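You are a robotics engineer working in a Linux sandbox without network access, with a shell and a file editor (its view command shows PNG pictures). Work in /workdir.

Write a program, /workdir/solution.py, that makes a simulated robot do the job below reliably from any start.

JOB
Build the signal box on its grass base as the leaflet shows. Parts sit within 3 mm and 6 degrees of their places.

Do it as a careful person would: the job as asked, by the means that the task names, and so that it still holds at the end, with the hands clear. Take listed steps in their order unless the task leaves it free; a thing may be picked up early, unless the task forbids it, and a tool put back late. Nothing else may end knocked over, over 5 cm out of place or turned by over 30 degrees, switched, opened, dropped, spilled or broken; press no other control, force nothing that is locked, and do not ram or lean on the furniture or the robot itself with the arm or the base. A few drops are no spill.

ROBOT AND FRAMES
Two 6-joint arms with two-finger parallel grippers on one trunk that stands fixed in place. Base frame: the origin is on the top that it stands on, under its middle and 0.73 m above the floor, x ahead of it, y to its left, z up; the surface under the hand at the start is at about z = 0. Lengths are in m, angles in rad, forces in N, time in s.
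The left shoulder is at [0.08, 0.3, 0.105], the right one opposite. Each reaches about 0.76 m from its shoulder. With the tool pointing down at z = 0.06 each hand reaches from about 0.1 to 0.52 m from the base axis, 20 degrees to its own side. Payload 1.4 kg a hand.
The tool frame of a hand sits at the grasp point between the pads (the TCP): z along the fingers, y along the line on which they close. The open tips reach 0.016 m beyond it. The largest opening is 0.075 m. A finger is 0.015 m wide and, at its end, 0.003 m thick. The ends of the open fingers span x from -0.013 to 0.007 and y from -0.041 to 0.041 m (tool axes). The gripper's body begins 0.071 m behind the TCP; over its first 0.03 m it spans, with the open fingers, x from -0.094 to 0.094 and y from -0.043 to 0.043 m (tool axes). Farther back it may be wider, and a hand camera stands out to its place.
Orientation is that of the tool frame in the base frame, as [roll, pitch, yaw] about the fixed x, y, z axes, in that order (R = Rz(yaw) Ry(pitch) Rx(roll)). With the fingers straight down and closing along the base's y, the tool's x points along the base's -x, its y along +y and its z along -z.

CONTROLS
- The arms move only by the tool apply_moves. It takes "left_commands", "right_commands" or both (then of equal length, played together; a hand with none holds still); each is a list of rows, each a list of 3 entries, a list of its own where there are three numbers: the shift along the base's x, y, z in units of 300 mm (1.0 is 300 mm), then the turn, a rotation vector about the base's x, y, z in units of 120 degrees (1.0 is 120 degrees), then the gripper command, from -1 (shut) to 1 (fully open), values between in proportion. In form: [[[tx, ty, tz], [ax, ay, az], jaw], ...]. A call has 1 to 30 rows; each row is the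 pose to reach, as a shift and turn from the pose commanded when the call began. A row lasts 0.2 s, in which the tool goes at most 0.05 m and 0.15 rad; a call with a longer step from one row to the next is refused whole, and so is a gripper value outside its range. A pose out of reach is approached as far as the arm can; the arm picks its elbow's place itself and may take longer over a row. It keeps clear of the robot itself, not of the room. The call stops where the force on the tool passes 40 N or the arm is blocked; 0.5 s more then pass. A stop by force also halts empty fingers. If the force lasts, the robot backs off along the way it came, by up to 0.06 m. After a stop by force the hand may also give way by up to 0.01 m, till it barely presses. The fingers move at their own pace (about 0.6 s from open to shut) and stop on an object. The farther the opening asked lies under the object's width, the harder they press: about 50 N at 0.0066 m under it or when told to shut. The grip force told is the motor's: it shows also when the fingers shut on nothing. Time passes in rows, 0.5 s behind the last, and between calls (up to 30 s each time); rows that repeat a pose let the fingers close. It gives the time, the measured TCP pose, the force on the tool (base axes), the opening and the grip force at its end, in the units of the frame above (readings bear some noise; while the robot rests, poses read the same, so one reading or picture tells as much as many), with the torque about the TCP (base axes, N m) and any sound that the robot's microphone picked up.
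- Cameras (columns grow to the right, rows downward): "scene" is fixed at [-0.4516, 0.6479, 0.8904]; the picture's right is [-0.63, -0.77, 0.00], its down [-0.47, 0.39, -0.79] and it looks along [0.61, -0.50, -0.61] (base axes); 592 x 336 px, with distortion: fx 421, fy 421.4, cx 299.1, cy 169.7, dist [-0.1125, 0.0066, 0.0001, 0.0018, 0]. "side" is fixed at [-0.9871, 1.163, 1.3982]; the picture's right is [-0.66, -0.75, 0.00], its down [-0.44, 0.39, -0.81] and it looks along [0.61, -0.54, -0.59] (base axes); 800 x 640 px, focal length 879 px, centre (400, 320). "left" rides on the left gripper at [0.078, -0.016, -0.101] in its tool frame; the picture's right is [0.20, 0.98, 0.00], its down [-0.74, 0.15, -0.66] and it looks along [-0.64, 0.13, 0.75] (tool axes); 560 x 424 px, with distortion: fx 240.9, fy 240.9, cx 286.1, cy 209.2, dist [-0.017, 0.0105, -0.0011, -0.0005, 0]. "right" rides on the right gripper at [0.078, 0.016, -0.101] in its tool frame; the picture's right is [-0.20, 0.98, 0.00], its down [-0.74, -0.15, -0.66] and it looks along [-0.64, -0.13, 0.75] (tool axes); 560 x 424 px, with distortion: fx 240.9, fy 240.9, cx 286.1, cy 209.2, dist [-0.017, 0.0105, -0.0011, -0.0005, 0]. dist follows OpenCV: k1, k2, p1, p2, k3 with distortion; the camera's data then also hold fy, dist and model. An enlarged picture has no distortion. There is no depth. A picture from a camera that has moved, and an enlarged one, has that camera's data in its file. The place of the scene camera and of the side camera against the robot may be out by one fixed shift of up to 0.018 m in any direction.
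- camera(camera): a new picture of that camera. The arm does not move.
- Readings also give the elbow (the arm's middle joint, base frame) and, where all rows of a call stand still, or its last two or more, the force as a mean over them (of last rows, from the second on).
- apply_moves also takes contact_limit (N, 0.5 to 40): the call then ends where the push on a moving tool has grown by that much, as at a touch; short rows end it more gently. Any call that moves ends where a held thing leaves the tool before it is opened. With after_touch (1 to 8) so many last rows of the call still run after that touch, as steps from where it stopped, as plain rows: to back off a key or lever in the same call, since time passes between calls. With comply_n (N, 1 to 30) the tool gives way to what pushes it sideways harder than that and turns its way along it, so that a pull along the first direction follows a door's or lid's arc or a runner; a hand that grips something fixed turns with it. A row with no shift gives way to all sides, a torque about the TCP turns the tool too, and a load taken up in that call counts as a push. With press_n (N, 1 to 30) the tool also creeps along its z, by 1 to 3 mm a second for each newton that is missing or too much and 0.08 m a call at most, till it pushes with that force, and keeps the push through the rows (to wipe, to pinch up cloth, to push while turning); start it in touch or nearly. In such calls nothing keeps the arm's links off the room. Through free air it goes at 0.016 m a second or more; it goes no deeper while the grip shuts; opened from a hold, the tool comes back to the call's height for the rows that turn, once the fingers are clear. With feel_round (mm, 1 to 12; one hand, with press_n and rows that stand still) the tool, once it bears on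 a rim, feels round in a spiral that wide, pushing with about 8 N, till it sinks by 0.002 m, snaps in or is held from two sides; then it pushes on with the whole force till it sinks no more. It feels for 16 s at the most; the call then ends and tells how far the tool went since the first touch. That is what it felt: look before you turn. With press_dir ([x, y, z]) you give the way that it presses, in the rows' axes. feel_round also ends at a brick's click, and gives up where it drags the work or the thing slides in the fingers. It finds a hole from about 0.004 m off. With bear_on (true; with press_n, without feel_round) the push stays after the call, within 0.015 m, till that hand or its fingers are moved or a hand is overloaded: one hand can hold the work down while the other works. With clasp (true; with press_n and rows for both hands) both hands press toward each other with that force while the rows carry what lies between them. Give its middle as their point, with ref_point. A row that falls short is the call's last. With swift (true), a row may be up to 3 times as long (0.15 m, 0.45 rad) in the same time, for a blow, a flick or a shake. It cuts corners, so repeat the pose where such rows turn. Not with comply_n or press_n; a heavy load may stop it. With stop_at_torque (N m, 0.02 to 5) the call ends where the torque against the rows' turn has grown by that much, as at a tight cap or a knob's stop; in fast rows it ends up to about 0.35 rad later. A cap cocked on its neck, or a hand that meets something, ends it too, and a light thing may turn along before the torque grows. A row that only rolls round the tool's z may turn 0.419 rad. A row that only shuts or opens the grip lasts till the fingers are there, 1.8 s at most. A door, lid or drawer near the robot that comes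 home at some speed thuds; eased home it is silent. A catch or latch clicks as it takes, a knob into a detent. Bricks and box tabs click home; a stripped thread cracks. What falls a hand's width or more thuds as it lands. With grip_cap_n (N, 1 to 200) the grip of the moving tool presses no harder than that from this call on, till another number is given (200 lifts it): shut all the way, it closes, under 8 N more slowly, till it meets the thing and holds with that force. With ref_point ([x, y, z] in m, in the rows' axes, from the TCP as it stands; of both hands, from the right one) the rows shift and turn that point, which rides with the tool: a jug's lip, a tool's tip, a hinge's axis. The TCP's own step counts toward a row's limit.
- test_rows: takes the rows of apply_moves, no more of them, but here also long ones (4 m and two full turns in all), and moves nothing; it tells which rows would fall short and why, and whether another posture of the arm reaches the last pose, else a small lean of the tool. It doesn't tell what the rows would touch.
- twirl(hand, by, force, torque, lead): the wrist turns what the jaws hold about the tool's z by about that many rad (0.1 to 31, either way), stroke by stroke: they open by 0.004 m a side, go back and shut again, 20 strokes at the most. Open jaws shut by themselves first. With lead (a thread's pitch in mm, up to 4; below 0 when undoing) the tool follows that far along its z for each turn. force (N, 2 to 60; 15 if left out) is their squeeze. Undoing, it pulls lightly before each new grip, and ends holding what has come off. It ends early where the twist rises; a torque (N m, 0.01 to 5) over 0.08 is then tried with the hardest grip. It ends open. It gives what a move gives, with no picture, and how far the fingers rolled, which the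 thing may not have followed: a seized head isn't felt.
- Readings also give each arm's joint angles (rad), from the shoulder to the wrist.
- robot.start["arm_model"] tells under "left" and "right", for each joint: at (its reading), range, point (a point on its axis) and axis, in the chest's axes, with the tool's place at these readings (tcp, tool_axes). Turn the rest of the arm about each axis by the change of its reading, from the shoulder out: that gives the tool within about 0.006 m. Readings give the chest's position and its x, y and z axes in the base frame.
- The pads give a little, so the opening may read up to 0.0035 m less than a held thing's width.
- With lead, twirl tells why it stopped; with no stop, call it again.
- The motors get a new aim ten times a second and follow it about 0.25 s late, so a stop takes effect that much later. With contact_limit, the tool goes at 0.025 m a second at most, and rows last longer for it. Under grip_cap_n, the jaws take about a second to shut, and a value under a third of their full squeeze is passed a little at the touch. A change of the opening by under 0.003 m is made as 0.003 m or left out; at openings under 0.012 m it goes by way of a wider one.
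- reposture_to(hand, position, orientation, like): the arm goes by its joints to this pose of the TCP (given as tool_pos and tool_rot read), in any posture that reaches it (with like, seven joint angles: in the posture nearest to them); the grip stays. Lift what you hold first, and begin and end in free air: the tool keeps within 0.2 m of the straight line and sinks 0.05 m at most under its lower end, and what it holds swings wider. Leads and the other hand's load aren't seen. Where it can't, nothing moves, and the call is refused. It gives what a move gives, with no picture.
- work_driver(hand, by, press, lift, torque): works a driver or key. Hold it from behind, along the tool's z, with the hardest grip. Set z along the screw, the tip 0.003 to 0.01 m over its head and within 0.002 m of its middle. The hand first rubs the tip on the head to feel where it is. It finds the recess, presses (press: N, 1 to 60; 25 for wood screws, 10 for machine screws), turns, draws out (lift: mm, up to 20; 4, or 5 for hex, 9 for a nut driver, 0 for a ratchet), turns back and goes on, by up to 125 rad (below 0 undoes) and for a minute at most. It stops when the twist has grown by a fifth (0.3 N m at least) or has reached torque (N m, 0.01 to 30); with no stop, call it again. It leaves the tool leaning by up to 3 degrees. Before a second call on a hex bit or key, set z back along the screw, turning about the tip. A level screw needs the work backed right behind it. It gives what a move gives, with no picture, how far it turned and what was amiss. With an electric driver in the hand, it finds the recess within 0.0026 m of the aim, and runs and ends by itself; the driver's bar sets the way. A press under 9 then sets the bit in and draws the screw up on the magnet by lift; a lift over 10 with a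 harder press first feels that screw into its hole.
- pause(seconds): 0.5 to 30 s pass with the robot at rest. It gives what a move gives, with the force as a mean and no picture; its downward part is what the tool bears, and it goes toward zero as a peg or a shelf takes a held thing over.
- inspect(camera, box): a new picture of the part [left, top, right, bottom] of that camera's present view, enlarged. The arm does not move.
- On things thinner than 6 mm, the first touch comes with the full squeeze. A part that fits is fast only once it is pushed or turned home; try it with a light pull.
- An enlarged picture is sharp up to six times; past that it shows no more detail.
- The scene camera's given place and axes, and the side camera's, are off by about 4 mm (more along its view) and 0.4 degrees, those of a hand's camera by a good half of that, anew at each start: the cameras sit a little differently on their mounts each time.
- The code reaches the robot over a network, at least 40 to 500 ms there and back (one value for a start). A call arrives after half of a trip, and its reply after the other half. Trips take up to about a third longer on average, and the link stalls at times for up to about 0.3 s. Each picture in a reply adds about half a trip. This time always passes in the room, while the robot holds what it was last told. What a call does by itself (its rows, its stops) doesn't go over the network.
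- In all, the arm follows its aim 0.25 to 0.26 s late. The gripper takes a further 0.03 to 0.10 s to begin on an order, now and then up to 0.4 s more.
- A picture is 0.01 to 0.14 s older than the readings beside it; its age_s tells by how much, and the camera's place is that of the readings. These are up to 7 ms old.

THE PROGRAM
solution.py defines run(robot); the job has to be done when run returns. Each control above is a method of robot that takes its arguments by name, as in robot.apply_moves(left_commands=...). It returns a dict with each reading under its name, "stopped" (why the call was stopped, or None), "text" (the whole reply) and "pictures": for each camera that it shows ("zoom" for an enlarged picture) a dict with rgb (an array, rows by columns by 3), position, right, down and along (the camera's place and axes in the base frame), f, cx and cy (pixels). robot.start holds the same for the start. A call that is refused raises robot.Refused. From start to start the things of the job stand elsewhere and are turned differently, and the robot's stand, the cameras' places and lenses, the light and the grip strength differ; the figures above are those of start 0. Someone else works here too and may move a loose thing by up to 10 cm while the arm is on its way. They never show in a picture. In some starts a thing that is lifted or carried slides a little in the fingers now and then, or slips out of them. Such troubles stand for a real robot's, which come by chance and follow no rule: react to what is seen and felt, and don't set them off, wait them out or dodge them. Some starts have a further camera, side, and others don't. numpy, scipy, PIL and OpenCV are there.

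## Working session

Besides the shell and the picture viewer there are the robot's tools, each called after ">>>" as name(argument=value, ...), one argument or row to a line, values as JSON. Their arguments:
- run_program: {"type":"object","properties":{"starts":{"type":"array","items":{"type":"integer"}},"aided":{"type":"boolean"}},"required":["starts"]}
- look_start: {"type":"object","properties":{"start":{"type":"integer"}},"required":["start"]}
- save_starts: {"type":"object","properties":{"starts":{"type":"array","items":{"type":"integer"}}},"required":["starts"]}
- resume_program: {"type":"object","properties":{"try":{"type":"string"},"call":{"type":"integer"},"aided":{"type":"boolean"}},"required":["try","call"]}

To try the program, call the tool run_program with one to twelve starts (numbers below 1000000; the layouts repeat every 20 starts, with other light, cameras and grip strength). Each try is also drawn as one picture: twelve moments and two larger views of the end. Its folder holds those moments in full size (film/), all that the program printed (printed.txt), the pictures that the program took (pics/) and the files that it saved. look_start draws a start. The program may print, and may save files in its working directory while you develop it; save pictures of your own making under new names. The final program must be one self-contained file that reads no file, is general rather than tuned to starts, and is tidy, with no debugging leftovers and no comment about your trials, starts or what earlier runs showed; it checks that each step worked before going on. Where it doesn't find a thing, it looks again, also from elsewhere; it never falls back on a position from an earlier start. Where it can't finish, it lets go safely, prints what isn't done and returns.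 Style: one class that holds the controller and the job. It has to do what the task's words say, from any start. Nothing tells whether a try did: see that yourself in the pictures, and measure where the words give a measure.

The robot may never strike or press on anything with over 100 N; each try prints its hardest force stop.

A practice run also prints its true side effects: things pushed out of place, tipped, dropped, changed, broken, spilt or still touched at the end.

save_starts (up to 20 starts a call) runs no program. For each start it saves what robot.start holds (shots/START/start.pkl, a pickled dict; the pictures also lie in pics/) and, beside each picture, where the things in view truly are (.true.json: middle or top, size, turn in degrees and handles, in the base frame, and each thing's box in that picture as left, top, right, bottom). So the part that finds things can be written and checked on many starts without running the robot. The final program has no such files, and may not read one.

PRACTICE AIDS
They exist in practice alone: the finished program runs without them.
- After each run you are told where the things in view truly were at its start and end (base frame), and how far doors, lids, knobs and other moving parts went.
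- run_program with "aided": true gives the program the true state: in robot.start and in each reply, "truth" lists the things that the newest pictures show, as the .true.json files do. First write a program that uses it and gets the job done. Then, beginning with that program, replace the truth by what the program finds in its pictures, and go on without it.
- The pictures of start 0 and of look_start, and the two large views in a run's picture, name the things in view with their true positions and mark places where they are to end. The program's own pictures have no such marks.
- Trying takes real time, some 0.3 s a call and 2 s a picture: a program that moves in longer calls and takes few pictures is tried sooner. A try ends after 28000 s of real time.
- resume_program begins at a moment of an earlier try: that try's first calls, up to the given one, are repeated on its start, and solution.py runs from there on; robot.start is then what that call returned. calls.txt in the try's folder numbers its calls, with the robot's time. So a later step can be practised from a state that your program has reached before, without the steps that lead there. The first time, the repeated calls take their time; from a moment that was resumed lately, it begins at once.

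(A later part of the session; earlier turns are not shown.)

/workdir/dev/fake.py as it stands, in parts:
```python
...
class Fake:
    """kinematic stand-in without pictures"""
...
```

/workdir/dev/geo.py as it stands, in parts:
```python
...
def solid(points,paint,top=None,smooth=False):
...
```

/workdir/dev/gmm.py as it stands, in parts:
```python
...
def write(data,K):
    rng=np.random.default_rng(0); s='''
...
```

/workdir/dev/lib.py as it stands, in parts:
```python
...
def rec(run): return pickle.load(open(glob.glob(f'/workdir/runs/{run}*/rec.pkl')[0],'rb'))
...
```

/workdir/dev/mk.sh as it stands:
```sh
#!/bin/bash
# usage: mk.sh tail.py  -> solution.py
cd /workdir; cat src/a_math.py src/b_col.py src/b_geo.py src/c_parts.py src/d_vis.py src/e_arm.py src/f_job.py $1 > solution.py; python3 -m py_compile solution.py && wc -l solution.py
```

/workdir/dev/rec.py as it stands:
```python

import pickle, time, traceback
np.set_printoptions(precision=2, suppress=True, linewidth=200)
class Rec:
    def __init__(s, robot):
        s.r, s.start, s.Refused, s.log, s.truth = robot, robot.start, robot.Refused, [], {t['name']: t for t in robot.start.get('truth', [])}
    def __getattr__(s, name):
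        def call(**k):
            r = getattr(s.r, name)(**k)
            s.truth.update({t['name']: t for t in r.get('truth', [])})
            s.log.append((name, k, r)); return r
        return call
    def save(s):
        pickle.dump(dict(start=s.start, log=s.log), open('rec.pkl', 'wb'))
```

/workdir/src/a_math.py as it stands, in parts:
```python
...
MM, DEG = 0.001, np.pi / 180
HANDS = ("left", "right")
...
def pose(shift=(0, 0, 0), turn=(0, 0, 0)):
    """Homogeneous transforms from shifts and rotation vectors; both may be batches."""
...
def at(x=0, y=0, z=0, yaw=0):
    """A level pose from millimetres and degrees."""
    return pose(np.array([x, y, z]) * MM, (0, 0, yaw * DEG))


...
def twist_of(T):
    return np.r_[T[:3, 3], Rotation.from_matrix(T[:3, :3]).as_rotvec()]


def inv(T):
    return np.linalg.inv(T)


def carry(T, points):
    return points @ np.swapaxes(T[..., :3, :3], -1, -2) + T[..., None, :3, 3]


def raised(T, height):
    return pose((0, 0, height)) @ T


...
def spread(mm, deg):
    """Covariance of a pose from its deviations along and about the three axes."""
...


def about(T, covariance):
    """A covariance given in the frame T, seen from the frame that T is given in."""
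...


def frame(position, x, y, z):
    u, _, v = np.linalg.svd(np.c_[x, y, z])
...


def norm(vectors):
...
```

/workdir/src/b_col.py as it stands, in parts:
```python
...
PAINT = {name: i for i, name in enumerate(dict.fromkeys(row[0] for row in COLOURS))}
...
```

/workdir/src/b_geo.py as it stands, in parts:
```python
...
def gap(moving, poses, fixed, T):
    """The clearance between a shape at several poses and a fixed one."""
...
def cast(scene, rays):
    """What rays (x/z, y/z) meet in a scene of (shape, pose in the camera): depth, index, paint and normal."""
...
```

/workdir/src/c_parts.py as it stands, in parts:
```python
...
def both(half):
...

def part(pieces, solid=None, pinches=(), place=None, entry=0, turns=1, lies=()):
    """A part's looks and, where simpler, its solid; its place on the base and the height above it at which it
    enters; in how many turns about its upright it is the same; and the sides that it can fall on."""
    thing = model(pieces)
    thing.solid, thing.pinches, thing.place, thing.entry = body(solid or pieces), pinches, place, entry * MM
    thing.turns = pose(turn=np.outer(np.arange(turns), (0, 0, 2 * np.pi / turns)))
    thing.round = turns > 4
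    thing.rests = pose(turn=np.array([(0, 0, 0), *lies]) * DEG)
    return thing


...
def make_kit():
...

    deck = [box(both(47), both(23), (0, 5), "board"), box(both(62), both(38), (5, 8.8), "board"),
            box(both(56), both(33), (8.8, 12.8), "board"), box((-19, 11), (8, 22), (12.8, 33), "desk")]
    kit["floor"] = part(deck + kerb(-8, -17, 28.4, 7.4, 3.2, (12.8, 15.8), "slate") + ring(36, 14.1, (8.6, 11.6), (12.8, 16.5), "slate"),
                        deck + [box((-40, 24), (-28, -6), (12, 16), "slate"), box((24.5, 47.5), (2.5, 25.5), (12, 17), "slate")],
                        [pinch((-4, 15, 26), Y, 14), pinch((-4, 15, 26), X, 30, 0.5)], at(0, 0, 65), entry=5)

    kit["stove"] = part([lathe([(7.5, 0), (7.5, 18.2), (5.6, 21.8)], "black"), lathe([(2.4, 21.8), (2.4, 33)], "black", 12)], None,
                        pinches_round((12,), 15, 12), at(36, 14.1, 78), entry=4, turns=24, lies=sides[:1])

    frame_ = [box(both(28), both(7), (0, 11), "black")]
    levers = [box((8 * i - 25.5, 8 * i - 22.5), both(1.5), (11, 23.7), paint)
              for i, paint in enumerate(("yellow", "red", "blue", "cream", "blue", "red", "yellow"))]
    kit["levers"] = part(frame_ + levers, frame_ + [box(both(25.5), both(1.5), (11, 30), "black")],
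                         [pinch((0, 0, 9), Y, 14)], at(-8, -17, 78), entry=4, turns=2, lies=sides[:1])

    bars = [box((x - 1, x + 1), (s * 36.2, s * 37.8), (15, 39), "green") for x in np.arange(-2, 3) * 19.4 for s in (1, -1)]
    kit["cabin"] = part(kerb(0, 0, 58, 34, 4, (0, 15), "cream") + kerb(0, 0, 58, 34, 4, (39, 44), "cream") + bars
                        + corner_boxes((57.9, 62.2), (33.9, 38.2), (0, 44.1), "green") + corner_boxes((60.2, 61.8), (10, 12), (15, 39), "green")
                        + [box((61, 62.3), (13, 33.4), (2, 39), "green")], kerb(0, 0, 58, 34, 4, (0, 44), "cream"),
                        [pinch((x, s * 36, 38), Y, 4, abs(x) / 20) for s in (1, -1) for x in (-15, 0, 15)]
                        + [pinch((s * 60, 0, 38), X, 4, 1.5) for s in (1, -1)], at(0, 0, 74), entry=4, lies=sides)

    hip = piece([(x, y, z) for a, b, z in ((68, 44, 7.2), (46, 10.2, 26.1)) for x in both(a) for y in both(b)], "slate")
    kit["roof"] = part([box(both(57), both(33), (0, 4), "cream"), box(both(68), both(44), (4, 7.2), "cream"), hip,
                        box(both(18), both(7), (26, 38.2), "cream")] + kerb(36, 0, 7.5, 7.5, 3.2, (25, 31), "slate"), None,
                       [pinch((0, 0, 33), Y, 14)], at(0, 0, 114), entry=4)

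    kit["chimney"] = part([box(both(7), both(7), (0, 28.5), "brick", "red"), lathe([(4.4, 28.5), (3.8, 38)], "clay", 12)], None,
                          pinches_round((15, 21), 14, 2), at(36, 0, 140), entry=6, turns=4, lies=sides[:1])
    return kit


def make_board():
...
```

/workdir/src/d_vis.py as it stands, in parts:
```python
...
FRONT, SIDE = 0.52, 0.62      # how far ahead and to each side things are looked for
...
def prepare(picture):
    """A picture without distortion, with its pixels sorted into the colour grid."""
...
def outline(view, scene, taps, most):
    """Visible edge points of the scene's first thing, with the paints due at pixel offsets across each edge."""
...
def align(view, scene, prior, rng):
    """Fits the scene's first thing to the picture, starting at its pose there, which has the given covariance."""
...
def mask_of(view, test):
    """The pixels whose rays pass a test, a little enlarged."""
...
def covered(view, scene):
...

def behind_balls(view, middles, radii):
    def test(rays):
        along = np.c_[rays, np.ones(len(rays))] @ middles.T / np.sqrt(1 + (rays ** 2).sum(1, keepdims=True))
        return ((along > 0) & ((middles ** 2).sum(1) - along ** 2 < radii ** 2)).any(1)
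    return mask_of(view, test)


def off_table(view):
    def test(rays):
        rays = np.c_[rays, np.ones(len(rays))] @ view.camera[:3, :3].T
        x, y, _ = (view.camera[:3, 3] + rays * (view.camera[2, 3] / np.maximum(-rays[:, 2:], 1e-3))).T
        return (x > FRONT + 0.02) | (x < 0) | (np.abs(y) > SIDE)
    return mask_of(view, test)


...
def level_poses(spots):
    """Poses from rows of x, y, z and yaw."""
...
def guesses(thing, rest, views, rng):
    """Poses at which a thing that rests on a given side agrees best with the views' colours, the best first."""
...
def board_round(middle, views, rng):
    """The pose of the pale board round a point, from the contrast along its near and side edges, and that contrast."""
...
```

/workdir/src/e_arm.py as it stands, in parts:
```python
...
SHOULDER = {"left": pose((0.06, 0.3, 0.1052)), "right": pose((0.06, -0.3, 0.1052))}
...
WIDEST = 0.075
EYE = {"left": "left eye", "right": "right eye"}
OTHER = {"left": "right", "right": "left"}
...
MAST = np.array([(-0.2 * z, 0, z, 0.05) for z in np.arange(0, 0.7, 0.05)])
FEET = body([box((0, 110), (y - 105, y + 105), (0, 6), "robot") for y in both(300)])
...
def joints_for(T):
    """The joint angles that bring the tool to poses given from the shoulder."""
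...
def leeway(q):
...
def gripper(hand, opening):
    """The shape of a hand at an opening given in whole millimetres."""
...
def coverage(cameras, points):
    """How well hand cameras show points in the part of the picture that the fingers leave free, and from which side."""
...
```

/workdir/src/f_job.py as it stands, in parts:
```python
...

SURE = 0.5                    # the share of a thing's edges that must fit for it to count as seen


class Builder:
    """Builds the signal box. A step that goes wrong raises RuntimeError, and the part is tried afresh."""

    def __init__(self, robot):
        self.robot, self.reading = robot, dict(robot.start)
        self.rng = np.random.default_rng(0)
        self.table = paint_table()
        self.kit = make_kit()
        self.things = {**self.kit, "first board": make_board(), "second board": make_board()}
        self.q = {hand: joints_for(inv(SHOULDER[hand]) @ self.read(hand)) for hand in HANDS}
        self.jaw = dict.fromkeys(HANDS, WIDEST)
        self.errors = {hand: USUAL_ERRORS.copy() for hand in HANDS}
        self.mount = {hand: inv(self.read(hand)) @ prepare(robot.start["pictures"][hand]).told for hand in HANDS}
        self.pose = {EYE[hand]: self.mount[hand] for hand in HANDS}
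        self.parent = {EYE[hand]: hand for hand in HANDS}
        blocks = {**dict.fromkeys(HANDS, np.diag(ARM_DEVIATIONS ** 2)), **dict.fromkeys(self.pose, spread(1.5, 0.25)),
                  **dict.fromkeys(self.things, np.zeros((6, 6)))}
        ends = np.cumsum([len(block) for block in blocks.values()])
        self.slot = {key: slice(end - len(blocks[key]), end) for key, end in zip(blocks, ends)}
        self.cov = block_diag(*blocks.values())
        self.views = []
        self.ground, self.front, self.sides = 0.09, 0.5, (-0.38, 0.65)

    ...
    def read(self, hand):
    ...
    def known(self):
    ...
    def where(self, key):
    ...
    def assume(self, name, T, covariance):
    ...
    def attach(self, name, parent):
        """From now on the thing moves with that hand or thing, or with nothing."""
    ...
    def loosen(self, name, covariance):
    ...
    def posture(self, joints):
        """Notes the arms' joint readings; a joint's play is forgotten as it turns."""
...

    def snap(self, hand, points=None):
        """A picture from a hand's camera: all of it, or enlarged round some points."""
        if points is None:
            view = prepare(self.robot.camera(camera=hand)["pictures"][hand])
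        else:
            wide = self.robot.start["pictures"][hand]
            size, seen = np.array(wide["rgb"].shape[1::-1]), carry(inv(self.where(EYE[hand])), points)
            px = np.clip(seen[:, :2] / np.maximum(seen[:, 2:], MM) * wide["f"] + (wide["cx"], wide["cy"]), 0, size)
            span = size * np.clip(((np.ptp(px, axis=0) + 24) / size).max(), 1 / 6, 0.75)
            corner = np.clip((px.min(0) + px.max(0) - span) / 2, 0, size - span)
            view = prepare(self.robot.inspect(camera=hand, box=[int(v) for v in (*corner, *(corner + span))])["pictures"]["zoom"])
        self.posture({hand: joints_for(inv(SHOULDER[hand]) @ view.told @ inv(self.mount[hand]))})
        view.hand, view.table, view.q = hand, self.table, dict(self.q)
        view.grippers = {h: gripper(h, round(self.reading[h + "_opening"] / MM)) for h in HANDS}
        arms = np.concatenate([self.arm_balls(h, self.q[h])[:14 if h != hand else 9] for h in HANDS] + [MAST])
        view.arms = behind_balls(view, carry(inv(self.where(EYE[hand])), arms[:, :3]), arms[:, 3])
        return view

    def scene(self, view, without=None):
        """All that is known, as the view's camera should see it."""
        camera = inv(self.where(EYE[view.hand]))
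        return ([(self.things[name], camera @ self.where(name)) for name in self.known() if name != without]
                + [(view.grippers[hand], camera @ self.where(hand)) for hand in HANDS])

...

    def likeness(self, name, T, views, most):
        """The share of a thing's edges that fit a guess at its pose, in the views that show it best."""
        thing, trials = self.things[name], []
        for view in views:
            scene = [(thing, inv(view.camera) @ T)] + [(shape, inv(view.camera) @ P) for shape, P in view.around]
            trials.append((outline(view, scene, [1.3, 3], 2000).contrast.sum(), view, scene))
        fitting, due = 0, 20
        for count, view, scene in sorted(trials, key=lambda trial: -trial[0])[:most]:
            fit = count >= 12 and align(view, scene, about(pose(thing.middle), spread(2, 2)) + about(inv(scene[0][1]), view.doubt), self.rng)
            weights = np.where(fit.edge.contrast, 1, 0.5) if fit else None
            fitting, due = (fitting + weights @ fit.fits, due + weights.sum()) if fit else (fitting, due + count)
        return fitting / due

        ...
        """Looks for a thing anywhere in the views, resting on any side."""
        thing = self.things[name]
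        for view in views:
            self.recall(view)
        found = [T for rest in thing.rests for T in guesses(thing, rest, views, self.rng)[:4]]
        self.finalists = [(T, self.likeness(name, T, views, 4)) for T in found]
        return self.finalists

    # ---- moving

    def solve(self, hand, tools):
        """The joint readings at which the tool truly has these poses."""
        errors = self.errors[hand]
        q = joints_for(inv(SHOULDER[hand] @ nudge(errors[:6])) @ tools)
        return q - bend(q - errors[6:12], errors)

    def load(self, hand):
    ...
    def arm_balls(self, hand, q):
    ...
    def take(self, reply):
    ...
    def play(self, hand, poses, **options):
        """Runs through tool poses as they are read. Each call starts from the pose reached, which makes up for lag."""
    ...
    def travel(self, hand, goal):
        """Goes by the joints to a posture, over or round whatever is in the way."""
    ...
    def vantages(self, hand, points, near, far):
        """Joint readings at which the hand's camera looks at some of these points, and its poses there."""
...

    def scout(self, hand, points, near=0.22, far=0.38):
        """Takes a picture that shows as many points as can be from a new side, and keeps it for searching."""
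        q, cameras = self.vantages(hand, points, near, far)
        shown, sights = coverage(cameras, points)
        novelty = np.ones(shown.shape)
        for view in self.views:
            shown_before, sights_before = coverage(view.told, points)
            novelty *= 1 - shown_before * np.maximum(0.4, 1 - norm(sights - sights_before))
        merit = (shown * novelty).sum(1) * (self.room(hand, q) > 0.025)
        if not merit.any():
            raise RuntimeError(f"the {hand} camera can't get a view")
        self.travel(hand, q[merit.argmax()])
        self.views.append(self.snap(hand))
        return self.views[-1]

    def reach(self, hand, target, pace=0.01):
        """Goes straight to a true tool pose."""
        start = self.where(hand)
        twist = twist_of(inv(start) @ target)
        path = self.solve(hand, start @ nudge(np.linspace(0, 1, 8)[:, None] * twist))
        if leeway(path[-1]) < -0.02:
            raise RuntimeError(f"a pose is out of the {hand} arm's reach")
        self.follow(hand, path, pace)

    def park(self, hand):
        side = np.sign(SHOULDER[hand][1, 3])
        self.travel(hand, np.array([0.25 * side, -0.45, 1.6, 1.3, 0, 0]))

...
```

```bash
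cd /workdir; python3 - <<'EOF'
s=open('/workdir/src/a_math.py').read()
s=s.replace("    return pose((0, 0, height)) @ T","    return pose(np.multiply.outer(height, (0, 0, 1))) @ T")
open('/workdir/src/a_math.py','w').write(s)

s=open('/workdir/src/c_parts.py').read()
s=s.replace("place=None, entry=0, turns=1, lies=()):","place=None, entry=0, turns=1, lies=(), on=\"base\"):")
s=s.replace('''its place on the base and the height above it at which it
    enters; in how many turns about its upright it is the same; and the sides that it can fall on."""''','''its place on the part that bears it and the height above
    that at which it enters; in how many turns about its upright it is the same; and the sides that it can fall on."""''')
s=s.replace("    thing.round = turns > 4\n","    thing.round, thing.on = turns > 4, on\n")
s=s.replace("at(36, 14.1, 78), entry=4, turns=24, lies=sides[:1])","at(36, 14.1, 12.8), entry=4, turns=24, lies=sides[:1], on=\"floor\")")
s=s.replace("at(-8, -17, 78), entry=4, turns=2, lies=sides[:1])","at(-8, -17, 12.8), entry=4, turns=2, lies=sides[:1], on=\"floor\")")
s=s.replace("at(0, 0, 74), entry=4, lies=sides)","at(0, 0, 8.8), entry=4, lies=sides, on=\"floor\")")
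s=s.replace("at(0, 0, 114), entry=4)","at(0, 0, 40), entry=4, on=\"cabin\")")
s=s.replace("at(36, 0, 140), entry=6, turns=4, lies=sides[:1])","at(36, 0, 26), entry=6, turns=4, lies=sides[:1], on=\"roof\")")
open('/workdir/src/c_parts.py','w').write(s)

s=open('/workdir/src/e_arm.py').read()
s+='''

def grasps_of(thing):
    """All tool poses at which the fingers can take a part, in its frame, with their widths and costs."""
    pitches, depths = (a.ravel() for a in np.meshgrid(np.arange(0, 360, 7.5) * DEG, (4, 8, 13)))
    leans = pose(turn=np.outer(pitches, (0, 1, 0))) @ pose(np.c_[0 * depths + 1.2, 0 * depths, depths - 16] * MM)
    found = []
    for pinch_ in thing.pinches:
        for y in (pinch_.axis, -pinch_.axis):
            z = np.array([0, 0, -1] if abs(y[2]) < 0.5 else [1, 0, 0])
            tools = frame(pinch_.middle, np.cross(y, z), y, z) @ leans
            free = gap(gripper("left", round(pinch_.width / MM) + 8), tools, thing.solid, np.eye(4)) > MM
            found.append((tools[free], np.full(free.sum(), pinch_.width), pinch_.cost + (13 - depths[free]) / 10))
    return [np.concatenate(column) for column in zip(*found)]


def apart(thing, A, B):
    """How far a thing's corners lie apart at two poses, at the most."""
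    return norm(carry(A, thing.box) - carry(B, thing.box)).max(-1)
'''
open('/workdir/src/e_arm.py','w').write(s)

s=open('/workdir/src/f_job.py').read()
a=s.index("    def snap("); b=s.index("    def scene(")
s=s[:a]+'''    def snap(self, hand, window=None):
        """A picture from a hand's camera: all of it, or a window enlarged."""
        if window is None:
            view = prepare(self.robot.camera(camera=hand)["pictures"][hand])
        else:
            view = prepare(self.robot.inspect(camera=hand, box=[int(v) for v in window])["pictures"]["zoom"])
        self.posture({hand: joints_for(inv(SHOULDER[hand]) @ view.told @ inv(self.mount[hand]))})
        view.hand, view.table, view.q = hand, self.table, dict(self.q)
        view.grippers = {h: gripper(h, round(self.reading[h + "_opening"] / MM)) for h in HANDS}
        arms = np.concatenate([self.arm_balls(h, self.q[h])[:14 if h != hand else 9] for h in HANDS] + [MAST])
        view.arms = behind_balls(view, carry(inv(self.where(EYE[hand])), arms[:, :3]), arms[:, 3])
        return view

    def window(self, hand, points):
        """The part of a hand camera's picture that holds some points."""
        lens = self.robot.start["pictures"][hand]
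        size, seen = np.array(lens["rgb"].shape[1::-1]), carry(inv(self.where(EYE[hand])), points)
        px = np.clip(seen[:, :2] / np.maximum(seen[:, 2:], MM) * lens["f"] + (lens["cx"], lens["cy"]), 0, size)
        span = size * np.clip(((np.ptp(px, axis=0) + 24) / size).max(), 1 / 6, 0.75)
        corner = np.clip((px.min(0) + px.max(0) - span) / 2, 0, size - span)
        return *corner, *(corner + span)

'''+s[b:]
a=s.index("    def likeness("); b=s.index("    # ---- moving")
s=s[:a]+'''    def observe(self, hand, points=None):
        """Takes a picture, of all or round some points, and measures the parts in it. Returns those that it shows."""
        view = self.snap(hand, None if points is None else self.window(hand, points))
        shown = []
        for name in filter(self.pose.__contains__, self.kit):
            there = self.measure(view, name)
            if there is not None:
                self.misses[name] = 0 if there else self.misses[name] + 1
            if there:
                shown.append(name)
        return shown

    def recall(self, view):
        """Notes, from all that has been learnt since, where a kept view was taken and what stood round it."""
        self.posture(view.q)
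        view.camera = self.where(EYE[view.hand])
        view.around = self.scene(view)

    def likeness(self, name, T, views, most):
        """The share of a thing's edges that fit a guess at its pose, in the views that show it best."""
        thing = self.things[name]
        scenes = [[(thing, inv(view.camera) @ T)] + view.around for view in views]
        counts = np.array([outline(view, scene, [1.3, 3], 2000).contrast.sum() for view, scene in zip(views, scenes)])
        fitting, due = 0, 20
        for i in np.argsort(-counts)[:min(most, (counts >= 12).sum())]:
            fit = align(views[i], scenes[i], about(pose(thing.middle), spread(3, 2.5 if name == "base" else 0.1 / norm(thing.half))), self.rng)
            weights = np.where(fit.edge.contrast, 1, 0.5) if fit else np.ones(counts[i])
            fitting, due = fitting + (weights @ fit.fits if fit else 0), due + weights.sum()
        return fitting / due

    def search(self, name, views):
        """The pose at which a part best fits the views, on any side and anywhere, and how well."""
        thing = self.things[name]
        found = [T for rest in thing.rests for T in guesses(thing, rest, views, self.rng)[:4]]
        if not found:
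            return None, 0
        found = sorted(found, key=lambda T: -self.likeness(name, T, views, 2))[:2]
        found += [T @ pose(thing.middle) @ at(yaw=180) @ pose(-thing.middle) for T in found if len(thing.turns) == 1]
        likenesses = [self.likeness(name, T, views, 6) for T in found]
        return found[np.argmax(likenesses)], max(likenesses)

    def adopt(self, name, T, views):
        """Takes a pose for a part's and refines it, and the arms' errors with it, in the views."""
        thing = self.things[name]
        if name == "base":
            T, doubt = raised(T, -T[2, 3]), spread((30, 30, 0.3), (0.1, 0.1, 10))
        else:
            doubt = spread(4, (0.7, 0.7, 0.2 / norm(thing.half)))
        self.assume(name, T, about(pose(thing.middle, twist_of(inv(T))[3:]), doubt))
        self.misses[name] = 0
        for view in views:
            self.posture(view.q)
            self.measure(view, name)

    def uncover(self, views):
        for view in views:
            self.recall(view)
            view.free = ~(view.arms | off_table(view) | covered(view, [entry for entry in view.around + [(FEET, inv(view.camera))]
                                                                        if entry[0] is not self.board]))

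    def find(self, names):
        """Searches the kept views for parts. Returns those not found, each with the likeliest pose if there is one."""
        missing = {}
        self.uncover(self.views)
        for name in sorted(names, key=SEARCH_ORDER.index):
            T, likeness = self.search(name, self.views)
            if likeness < SURE:
                missing[name] = T if likeness > 0.3 else None
                continue
            self.adopt(name, T, self.views)
            for view in self.views:
                self.recall(view)
                view.free &= ~covered(view, [(self.things[name], inv(view.camera) @ self.where(name))])
        self.take({})
        return missing

    def seek(self, missing):
        """Looks for parts till all are found: near their likely poses, and all over the table."""
        for attempt in range(8):
            if not missing:
                return
            hints = [T[:3, 3] for T in missing.values() if T is not None and attempt % 3 != 2]
            areas = [(hint, (0.1, 0.1)) for hint in hints] or [((0.3, y), (0.22, 0.3)) for y in both(0.25)]
            for middle, half in areas:
                hand = "left" if middle[1] > 0.06 else "right"
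                self.park(OTHER[hand])
                for _ in range(2):
                    self.scout(hand, middle, half)
            missing = self.find(missing)
        if missing:
            raise RuntimeError("can't find the " + ", ".join(missing))

    def survey(self):
        """Looks over the table, tunes both arms on the base, and finds the parts and their boards."""
        for hand in HANDS:
            self.park(hand)
        for hand in HANDS:
            side = np.sign(SHOULDER[hand][1, 3])
            for middle, half in [((0.3, 0), (0.1, 0.12))] * 2 + [((0.3, 0.23 * side), (0.21, 0.32))] * 5:
                self.scout(hand, middle, half)
            self.park(hand)
        self.uncover(self.views)
        self.views.sort(key=lambda view: -(view.free & (self.table[view.cells.ravel(), PAINT["grass"]] > 1)).sum() / view.f ** 2)
        for view in self.views[:6]:
            T, likeness = self.search("base", [view])
            if likeness > SURE:
                self.adopt("base", T, self.views)
                del self.pose["base"]
                break
        self.seek(self.find(self.kit))
        self.uncover(self.views)
        for board, names in (("first board", ("window wall", "short wall", "floor", "levers")), ("second board", ("roof", "cabin", "stairs"))):
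            T, _ = board_round(np.mean([self.where(name)[:3, 3] for name in names], 0), self.views, self.rng)
            self.assume(board, T, 0)
        self.take({})
        self.ground = 0
        self.front = max(carry(self.where(name), self.things[name].box)[:, 0].max() for name in self.known()) + 0.015
        self.sides = min(self.where(name)[1, 3] for name in ("first board", "second board")) - 0.26, 0.75

'''+s[b:]
a=s.index("    def scout("); b=s.index("    def reach(")
s=s[:a]+'''    def scout(self, hand, middle, half):
        """Takes pictures that show as much of an area as can be from a new side, and keeps them for searching."""
        points = np.c_[np.clip(middle[:2] + self.rng.uniform(-1, 1, (200, 2)) * half, (0.08, -SIDE), (FRONT, SIDE)), np.full(200, 0.02)]
        q, cameras = self.vantages(hand, points, 0.2, 0.38)
        shown, sights = coverage(cameras, points)
        novelty = np.ones(shown.shape)
        for view in self.views:
            shown_before, sights_before = coverage(view.told, points)
            novelty *= np.sqrt(1 - shown_before * np.maximum(0.4, 1 - norm(sights - sights_before)) + 1e-3)
        merit = (shown * novelty).sum(1) * (self.room(hand, q) > 0.025)
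        if merit.any():
            self.travel(hand, q[merit.argmax()])
            self.views += [self.snap(hand, window) for window in ((0, 0, 300, 225), (260, 0, 560, 225))]

'''+s[b:]
a=s.index("    def park(")
s=s[:a]+'''    def settle(self, hand, target, pace=0.01):
        """Like reach, and then takes out what the soft joints have left."""
        for _ in range(4):
            self.reach(hand, target, pace)
            miss = twist_of(inv(self.where(hand)) @ target)
            if norm(miss[:3]) < 0.4 * MM and norm(miss[3:]) < 0.3 * DEG:
                return

    def park(self, hand):
        rest = np.array([0.1 * np.sign(SHOULDER[hand][1, 3]), -0.45, 1.6, 1.3, 0, 0])
        if np.abs(self.q[hand] - rest).max() > 0.1:
            self.travel(hand, rest)

    def set_jaw(self, hand, opening):
        self.jaw[hand] = float(np.clip(opening, 0, WIDEST))
        self.play(hand, [self.read(hand)] * 3)

    # ---- planning

    def seats(self, name):
        thing = self.things[name]
        return self.where(thing.on) @ thing.place @ thing.turns

    def spots(self, name):
        """Free places on the table or on a board at which a part can be set down to be taken anew."""
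        thing, count = self.things[name], 1500
        rests = np.array([raised(rest, -carry(rest, thing.solid.probes)[:, 2].min()) for rest in thing.rests[:1 + (name in ("butt", "stove", "chimney"))]])
        poses = level_poses(self.rng.uniform((0.15, -0.4, 0, -np.pi), (0.47, 0.4, 0, np.pi), (count, 4))) @ self.rng.choice(rests, count)
        inside = (np.abs(carry(inv(self.where("second board")) @ poses, thing.box)[..., :2]) < self.board.half[:2] - 0.008).all((1, 2))
        poses = raised(poses, 8 * MM * inside)
        free = np.ones(count, bool)
        for other in set(self.known()) - {name}:
            free &= gap(thing.solid, raised(poses, 0.015 * (inside & (other == "second board"))), self.things[other].solid, self.where(other)) > 0.012
        return poses[free][:120]

    def strain(self, hand, tools, lift):
        """A quick cost of tool poses that are reached from above: their lean, and the joints' nearness to their limits."""
        flat = tools.reshape(-1, 4, 4)
        cost = np.full(len(flat), np.inf)
        i = np.flatnonzero(flat[:, 2, 2] < -0.35)
        slack = np.minimum(leeway(self.solve(hand, flat[i])), leeway(self.solve(hand, raised(flat[i], lift))))
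        i, slack = i[slack > 0.03], slack[slack > 0.03]
        above = (flat[i, 2, :3] @ gripper(hand, 30).probes.T).min(1) + flat[i, 2, 3] > 1.5 * MM
        cost[i] = np.where(above, (np.arccos(-flat[i, 2, 2].clip(-1)) / 0.6) ** 2 + (np.maximum(0.25 - slack, 0) / 0.15) ** 2, np.inf)
        return cost.reshape(tools.shape[:-2])

    def tightness(self, hand, tool, opening, lift, without):
        """The cost of too little room at a tool pose and above it."""
        room = self.room(hand, self.solve(hand, raised(tool, np.array([0, 0.25, 0.5, 1]) * lift)), opening, MAST, without).min()
        return (max(0, 4 * MM - room) / (2 * MM)) ** 2 if room > 0.8 * MM else np.inf

    def headroom(self, name, T):
        """How far a part is lifted from a pose, or starts above it."""
        near_seat = name in self.kit and self.things[name].on in self.pose and apart(self.things[name], T, self.seats(name)).min() < 0.06
        return 0.02 + self.things[name].entry if near_seat else 0.04

    def transfer(self, name, source, goals, extra=0):
        """The best hand, grasp and goal for one move of a part; with no source, it is held already."""
        if source is None:
            hands, tools, widths, costs = [self.parent[name]], inv(self.pose[name])[None], [self.width], np.zeros(1)
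        else:
            hands, (tools, widths, costs) = HANDS, self.grasps(name)
            costs = costs + self.rng.exponential(0.4 * self.setbacks[name] + 1e-3, len(costs))
        lift, options = self.headroom(name, goals[0]), []
        for hand in hands:
            picks = costs if source is None else costs + self.strain(hand, source @ tools, self.headroom(name, source))
            usable = np.flatnonzero(picks < np.inf)
            totals = picks[usable, None] + self.strain(hand, goals @ tools[usable, None], lift) + extra
            for g, row in zip(usable, totals):
                options += [(row[goal], hand, g, goal) for goal in np.argsort(row)[:4 if source is not None else 40] if row[goal] < np.inf]
        best, at_source = SimpleNamespace(cost=np.inf), {}
        for cost, hand, g, goal in sorted(options)[:1500]:
            if cost > best.cost - 0.2:
                break
            if (hand, g) not in at_source:
                at_source[hand, g] = 0 if source is None else self.tightness(
                    hand, source @ tools[g], widths[g] + STRADDLE, self.headroom(name, source), None)
            cost += at_source[hand, g]
            if cost < best.cost:
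                cost += self.tightness(hand, goals[goal] @ tools[g], widths[g] + RELEASE, lift, name)
            if cost < best.cost:
                best = SimpleNamespace(cost=cost, hand=hand, grasp=tools[g], width=widths[g], goal=goal)
        return best

    def plan(self, name):
        """How to get a part to its seat: at once, or by way of a spot where it is taken anew."""
        source = None if self.parent[name] in HANDS else self.where(name)
        best = self.transfer(name, source, self.seats(name))
        best.spot = None
        if best.cost < 9:
            return best
        spots, (tools, _, costs) = self.spots(name), self.grasps(name)
        onward = np.full(len(spots), np.inf)
        for hand in HANDS:
            seating = costs + self.strain(hand, self.seats(name) @ tools[:, None], self.headroom(name, self.seats(name)[0])).min(1)
            usable = np.argsort(seating)[:400]
            onward = np.minimum(onward, (seating[usable] + self.strain(hand, spots[:, None] @ tools[usable], 0.04)).min(1))
        for _ in range(6):
            first = self.transfer(name, source, spots, onward)
            if first.cost >= best.cost:
                break
            first.spot = spots[first.goal]
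            first.cost += self.imagine(name, first.spot) - onward[first.goal] + 2
            onward[first.goal] = np.inf
            best = min(best, first, key=lambda option: option.cost)
        if best.cost == np.inf:
            raise RuntimeError(f"no way to take the {name} to its place")
        return best

    def imagine(self, name, T):
        """What it would cost to seat a part if it stood at another pose."""
        now = self.pose[name], self.parent[name]
        self.pose[name], self.parent[name] = T, None
        cost = self.transfer(name, T, self.seats(name)).cost
        self.pose[name], self.parent[name] = now
        return cost

    def station(self, hand, name, goal):
        """Takes the other hand's camera to where it best sees the held part go in."""
        watcher, thing = OTHER[hand], self.things[name]
        tools = raised(goal @ inv(self.pose[name]), np.array([0, thing.entry, self.headroom(name, goal) + 0.03]))
        worker = self.arm_balls(hand, np.r_[self.solve(hand, tools), [self.q[hand]]])
        points = carry(raised(goal, np.array([0, thing.entry])), self.rng.choice(thing.edge.points, 40)).reshape(-1, 3)
        q, cameras = self.vantages(watcher, points, 0.16, 0.45)
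        free = np.flatnonzero(self.room(watcher, q, others=worker.reshape(-1, 4)) > 0.03)[:60]
        scene = [(self.things[n].solid, self.where(n)) for n in self.known() if n != name] + [(gripper(hand, round(self.width / MM)), tools[1])]
        own = (tools[1] @ self.pose[EYE[hand]])[:3, 3] - points.mean(0)
        merits = []
        for camera in cameras[free]:
            seen, sight = carry(inv(camera), points), camera[:3, 3] - points.mean(0)
            depth = cast([(shape, inv(camera) @ T) for shape, T in scene], seen[:, :2] / seen[:, 2:])[0]
            shown = (depth > seen[:, 2] - 2 * MM) & (coverage(camera, points)[0] > 0) & ~blocked(carry(inv(camera), worker[1, :14, :3]), worker[1, :14, 3], seen[:, :2] / seen[:, 2:])
            merits.append(shown.mean() * (0.3 + norm(np.cross(own, sight)) / norm(own) / norm(sight)) / norm(sight) ** 0.5)
        if merits:
            self.travel(watcher, q[free[np.argmax(merits)]])

    # ---- handling

    def surroundings(self, name, poses, margin):
        thing = self.things[name]
        return carry(np.array(poses), thing.box + np.sign(thing.box - thing.middle) * margin).reshape(-1, 3)

    def check(self, hand, name):
        """Measures a part in an enlarged picture, and gives it up as lost if it isn't there."""
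        shown = name in self.observe(hand, self.surroundings(name, [self.where(name)], 0.008))
        if not shown and self.misses[name]:
            raise RuntimeError(f"the {name} is not where it was")
        return shown

    def pick(self, name, plan):
        hand, lift = plan.hand, self.headroom(name, self.where(name))
        self.park(OTHER[hand])
        self.jaw[hand] = min(WIDEST, plan.width + 0.04)
        hover = raised(self.where(name) @ plan.grasp, lift)
        self.travel(hand, self.solve(hand, hover))
        self.observe(hand)
        self.check(hand, name)
        self.jaw[hand] = plan.width + STRADDLE
        self.settle(hand, raised(self.where(name) @ plan.grasp, 0.7 * lift))
        self.check(hand, name)
        self.reach(hand, raised(self.where(name) @ plan.grasp, 3 * MM))
        self.settle(hand, self.where(name) @ plan.grasp)
        self.set_jaw(hand, 0)
        self.width = plan.width
        if not -4 * MM < self.reading[hand + "_opening"] - plan.width < 2 * MM or self.reading[hand + "_opening"] < 0.5 * MM:
            raise RuntimeError(f"the fingers missed the {name}")
        self.attach(name, hand)
        self.loosen(name, about(inv(self.pose[name]), spread(1, 1.5)))
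        self.reach(hand, raised(self.where(hand), lift), 0.006)
        self.check(hand, name)

    def watch(self, hand, name, goal):
        """Measures the held part and what is round its goal, with both hands' cameras."""
        points = self.surroundings(name, [self.where(name), goal], 0.015)
        return [self.observe(eye, points) for eye in (hand, OTHER[hand])]

    def put(self, name, plan):
        hand, thing = plan.hand, self.things[name]
        entry = thing.entry if plan.spot is None else 0

        def goal(height=0):
            return raised(self.seats(name)[plan.goal] if plan.spot is None else plan.spot, height)

        self.station(hand, name, goal())
        self.travel(hand, self.solve(hand, goal(self.headroom(name, goal())) @ inv(self.pose[name])))
        self.observe(hand)
        self.watch(hand, name, goal())
        for _ in range(5):
            self.settle(hand, goal(entry + 3 * MM) @ inv(self.pose[name]))
            self.watch(hand, name, goal())
            if apart(thing, self.where(name), goal(entry + 3 * MM)) < 0.7 * MM:
                break
        for height in np.arange(entry + MM, 0, -2.5 * MM):
            self.reach(hand, goal(height) @ inv(self.pose[name]))
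        self.settle(hand, goal() @ inv(self.pose[name]))
        self.watch(hand, name, goal())
        self.set_jaw(hand, self.width + RELEASE)
        self.attach(name, "base" if plan.spot is None else None)
        self.loosen(name, about(pose(thing.middle), spread(0.7, 1)))
        self.reach(hand, raised(self.where(hand), self.headroom(name, goal())))
        self.watch(hand, name, goal())

    def seated(self, name):
        if name not in self.pose or self.parent[name] in HANDS:
            return False
        miss = [twist_of(inv(seat) @ self.where(name)) for seat in self.seats(name)]
        return any(norm(m[:3]) < 2.5 * MM and norm(m[3:5 if self.things[name].round else 6]) < 4.5 * DEG for m in miss)

    def fit(self, name):
        if self.parent[name] not in HANDS:
            self.pick(name, self.plan(name))
        self.put(name, self.plan(name))

    def build(self):
        self.survey()
        for name in list(self.kit)[1:]:
            for _ in range(3):
                if not self.seated(name):
                    self.fit(name)
        for hand in HANDS:
            self.park(hand)
'''
s=s.replace('''        self.things = {**self.kit, "first board": make_board(), "second board": make_board()}
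''','''        self.board = make_board()
        self.things = {**self.kit, "first board": self.board, "second board": self.board}
        self.grasps = lru_cache(None)(lambda name: grasps_of(self.kit[name]))
        self.misses, self.setbacks = dict.fromkeys(self.kit, 0), dict.fromkeys(self.kit, 0)
        self.width = 0
''')
s=s.replace('''to count as seen
''','''to count as seen
STRADDLE, RELEASE = 0.014, 0.009    # how much wider than a part the fingers open to take it and to let it go
SEARCH_ORDER = ("base", "roof", "cabin", "floor", "window wall", "long wall", "stairs", "door wall", "short wall",
                "levers", "chimney", "butt", "stove")
''')
open('/workdir/src/f_job.py','w').write(s)

s=open('/workdir/src/d_vis.py').read()
a=s.index("def behind_balls("); b=s.index("def off_table(")
s=s[:a]+'''def blocked(middles, radii, rays):
    """Which rays meet one of some balls in front of the camera."""
    along = np.c_[rays, np.ones(len(rays))] @ middles.T / np.sqrt(1 + (rays ** 2).sum(1, keepdims=True))
    return ((along > 0) & ((middles ** 2).sum(1) - along ** 2 < radii ** 2)).any(1)


def behind_balls(view, middles, radii):
    return mask_of(view, lambda rays: blocked(middles, radii, rays))


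'''+s[b:]
open('/workdir/src/d_vis.py','w').write(s)
EOF
cat > dev/devtail.py <<'EOF'

NAMES={'signal box base':'base','brick staircase':'stairs','window wall':'window wall','long plain wall':'long wall','door wall':'door wall','short plain wall':'short wall','cabin floor':'floor','lever frame':'levers','iron stove':'stove','glazed cabin':'cabin','slate roof':'roof','brick chimney':'chimney','water butt':'butt'}
def true_of(t):
    T=pose(turn=(0,0,t['yaw']*DEG))@pose(turn=(0,t['tilt']*DEG,0)); T[:3,3]=np.array(t['centre'])-T[:3,2]*t['size'][2]/2; return T
class Dev(Builder):
    def __init__(s,r):
        s.out=open('log.txt','w',buffering=1); s.depth=0; s.meas=[]; super().__init__(r)
    def say(s,*a): print('%4d %3d'%(s.reading.get('time',0),len(s.robot.log)),' '*s.depth,*a,file=s.out)
    def truth(s): return {NAMES[n]:t for n,t in s.robot.truth.items() if n in NAMES}
    def measure(s,view,name):
        r=super().measure(view,name)
        if r is not None: s.meas.append(name.split()[0]+('' if r else '(MISS)'))
        return r
    def observe(s,hand,points=None):
        s.meas=[]; r=super().observe(hand,points); s.say('obs',hand[0],'wide' if points is None else 'zoom',' '.join(s.meas)); return r
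    def search(s,name,views):
        T,l=super().search(name,views); t=s.truth().get(name); e=None
        if t and T is not None: e=np.r_[(T[:3,3]+T[:3,2]*t['size'][2]/2-t['centre'])*1000,(np.degrees(np.arctan2(T[1,0],T[0,0]))-t['yaw']+180/len(s.kit[name].turns))%(360/len(s.kit[name].turns))-180/len(s.kit[name].turns)]
        s.say('search',name,round(l,2),None if e is None else e.round())
        if CHEAT and t and t['tilt']<30 and len(views)>1 and (e is None or l<SURE or abs(e).max()>25):
            s.say('CHEAT',name); return true_of(t),1
        return T,l
    def plan(s,name):
        t=time.process_time(); p=super().plan(name); G=s.where(name)@p.grasp
        s.say('plan',name,p.hand,'cost %.1f'%p.cost,'spot' if p.spot is not None else 'seat',(p.grasp[:3,3]*1000).round(),'dir',p.grasp[:3,2],'w',p.width,'%.1fs'%(time.process_time()-t)); return p
    def reach(s,hand,target,pace=0.01):
        super().reach(hand,target,pace); m=twist_of(s.where(hand)@inv(target)); d=(s.where(hand)-target)[:3,3]*1000
        if VERBOSE: s.say('reach z %.1f'%(target[2,3]*1000),d.round(1),np.degrees(m[3:]).round(1),'F',np.array(s.reading[hand+'_ft_force']),'op %.1f'%(s.reading[hand+'_opening']*1000))
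    def watch(s,hand,name,goal):
        r=super().watch(hand,name,goal); s.rel(name); return r
    def rel(s,name):
        th=s.kit[name]; m=min((twist_of(inv(x)@s.where(name)) for x in s.seats(name)),key=lambda m:norm(m[3:])); tr=s.truth(); x=''
        if name in tr and 'base' in tr:
            a=(inv(true_of(tr['base']))@np.r_[tr[name]['centre'],1])[:3]*1000; b=(inv(s.where('base'))@s.where(name)@[0,0,tr[name]['size'][2]/2,1])[:3]*1000; x='true %s est-true %s tilt %s'%(a.round(1),(b-a).round(1),tr[name]['tilt'])
        s.say('  rel',name,(m[:3]*1000).round(1),np.degrees(m[3:]).round(1),x)
def traced(n):
    f=getattr(Dev,n)
    def g(s,*a,**k):
        s.say('>',n,*[x if isinstance(x,str) else '' for x in a]); s.depth+=1
        try: return f(s,*a,**k)
        except RuntimeError as e: s.say('!!',e); raise
        finally: s.depth-=1
    setattr(Dev,n,g)
for n in TRACE: traced(n)
def run(robot):
    r=Rec(robot); b=Dev(r); t=time.process_time()
    try: main(b)
    except Exception: print(traceback.format_exc()[-700:])
    print('cpu %d'%(time.process_time()-t),'seated',sum(b.seated(n) for n in list(b.kit)[1:] if b.kit[n].on in b.pose))
    r.save()
EOF
cat > dev/mkdev.sh <<'EOF'
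#!/bin/bash
cd /workdir; cat dev/rec.py dev/opts.py dev/devtail.py > dev/tail.py; dev/mk.sh dev/tail.py
EOF
chmod +x dev/mkdev.sh
cat > dev/opts.py <<'EOF'
CHEAT=True; VERBOSE=True; TRACE=('pick','put','seek','set_jaw')
def main(b): b.build()
EOF
dev/mkdev.sh; cd dev; cat > t19.py <<'EOF'
from fake import *
def world(n):
    tr={}
    for f in glob.glob(f'/workdir/shots/{n}/pics/*.true.json'):
        j=json.load(open(f))
        for t in (j if isinstance(j,list) else j['things']):
            if t['name'] in NAMES: tr[NAMES[t['name']]]=t
    b=Builder(Fake(pickle.load(open(f'/workdir/shots/{n}/start.pkl','rb'))))
    for k,t in tr.items():
        if 'board' in k: b.assume({'wboard':'first board','rboard':'second board'}[k],true_of(t),0)
        else: b.assume(k,true_of(t),0)
    b.ground=0; b.front=max(carry(b.where(k),b.things[k].box)[:,0].max() for k in b.known())+.015; b.sides=b.where('second board')[1,3]-.26,.75
    return b
if __name__=='__main__':
  for n in map(int,sys.argv[1:]):
    b=world(n); out=[]; t0=time.time()
    for name in list(b.kit)[1:]:
        if name in b.pose:
            try: p=b.plan(name); out.append('%s%s%.0f'%(p.hand[0],'' if p.spot is None else 'S',p.cost))
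            except RuntimeError as e: out.append('XX')
        else: out.append('?')
        b.assume(name,b.seats(name)[0],0)
    print('%2d'%n,' '.join('%5s'%o for o in out),'%.0fs'%(time.time()-t0),flush=True)
EOF
OMP_NUM_THREADS=1 python3 t19.py 0 1 2 3 4 5 6 7 8 9 > o1.txt 2>&1 & OMP_NUM_THREADS=1 python3 t19.py 10 11 12 13 14 15 16 17 18 19 > o2.txt 2>&1; wait; tail -n 12 o1.txt o2.txt
```

```text
1423 solution.py
==> o1.txt <==
 0    r1   rS2    XX    l3    l1    l1    l1    l2    l3    r3   rS5    r1 20s
 1    r1    r1    XX    l0    l1    l0    l2     ?    l2    r1   rS5    XX 15s
 2    r1    r3    XX    l6    l1    l1    l2     ?    l4    r0   rS5    r1 20s
 3    r1    r1    XX    l0    l1    l1    l1    r1    l3    r0    r3    XX 13s
 4    r1    r1    XX    l0    l1    l2    l1     ?    l4    r2   rS5    r1 14s
 5    r1   rS2    XX    l1    l3    l0    l1    r2   lS6    r1    r4    XX 19s
 6    XX    r1    XX    l0    l1    l0    l1    l1    l2    r0    l2    XX 20s
 7    r1    r1    XX    l2    l1    l1    r2    r1    r4    r2    r3    XX 12s
 8    r1    r1    XX    l0    l1    l0    l1    r1    l4    r0   rS7    r1 13s
 9    r2   rS2    XX    l0    l1    l0    l1    l1    l3    r0    XX    XX 17s

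==> o2.txt <==
10    r1   rS2    XX    l2    l1    l0    l1    r1    l3    r0   rS5    XX 17s
11    l1   rS2    XX    l0    l3    l0    l1    l1    l4    r0   rS6    XX 25s
12    XX    r1    XX    l1    l1    l0    l1    l2    l2    r2    r2    r1 20s
13    l1    r1    XX    l0    l1    l0    l1    l1    l2   rS2    l3    XX 13s
14    r1    r2    XX    l2    l1    l0    l1    l2    l3    r0    r2    r1 20s
15    XX   rS2    XX    l0    l1    l1    l1    l4    l3    r3    l5    XX 12s
16    r1    r1    XX    l1    l1    l2    l1    r2   lS6    r0   rS6    r2 18s
17   rS3   rS3    XX    l0    l1    l0    l1    l1    l3    l4   rS5    XX 32s
18    l1   rS4    XX    l0    l1    l0    l1    l1    l2    r1   rS5    r2 16s
19    l1   rS2    XX    l0    l1    l0    l1    l1    l2    r1    l4    r2 13s
```

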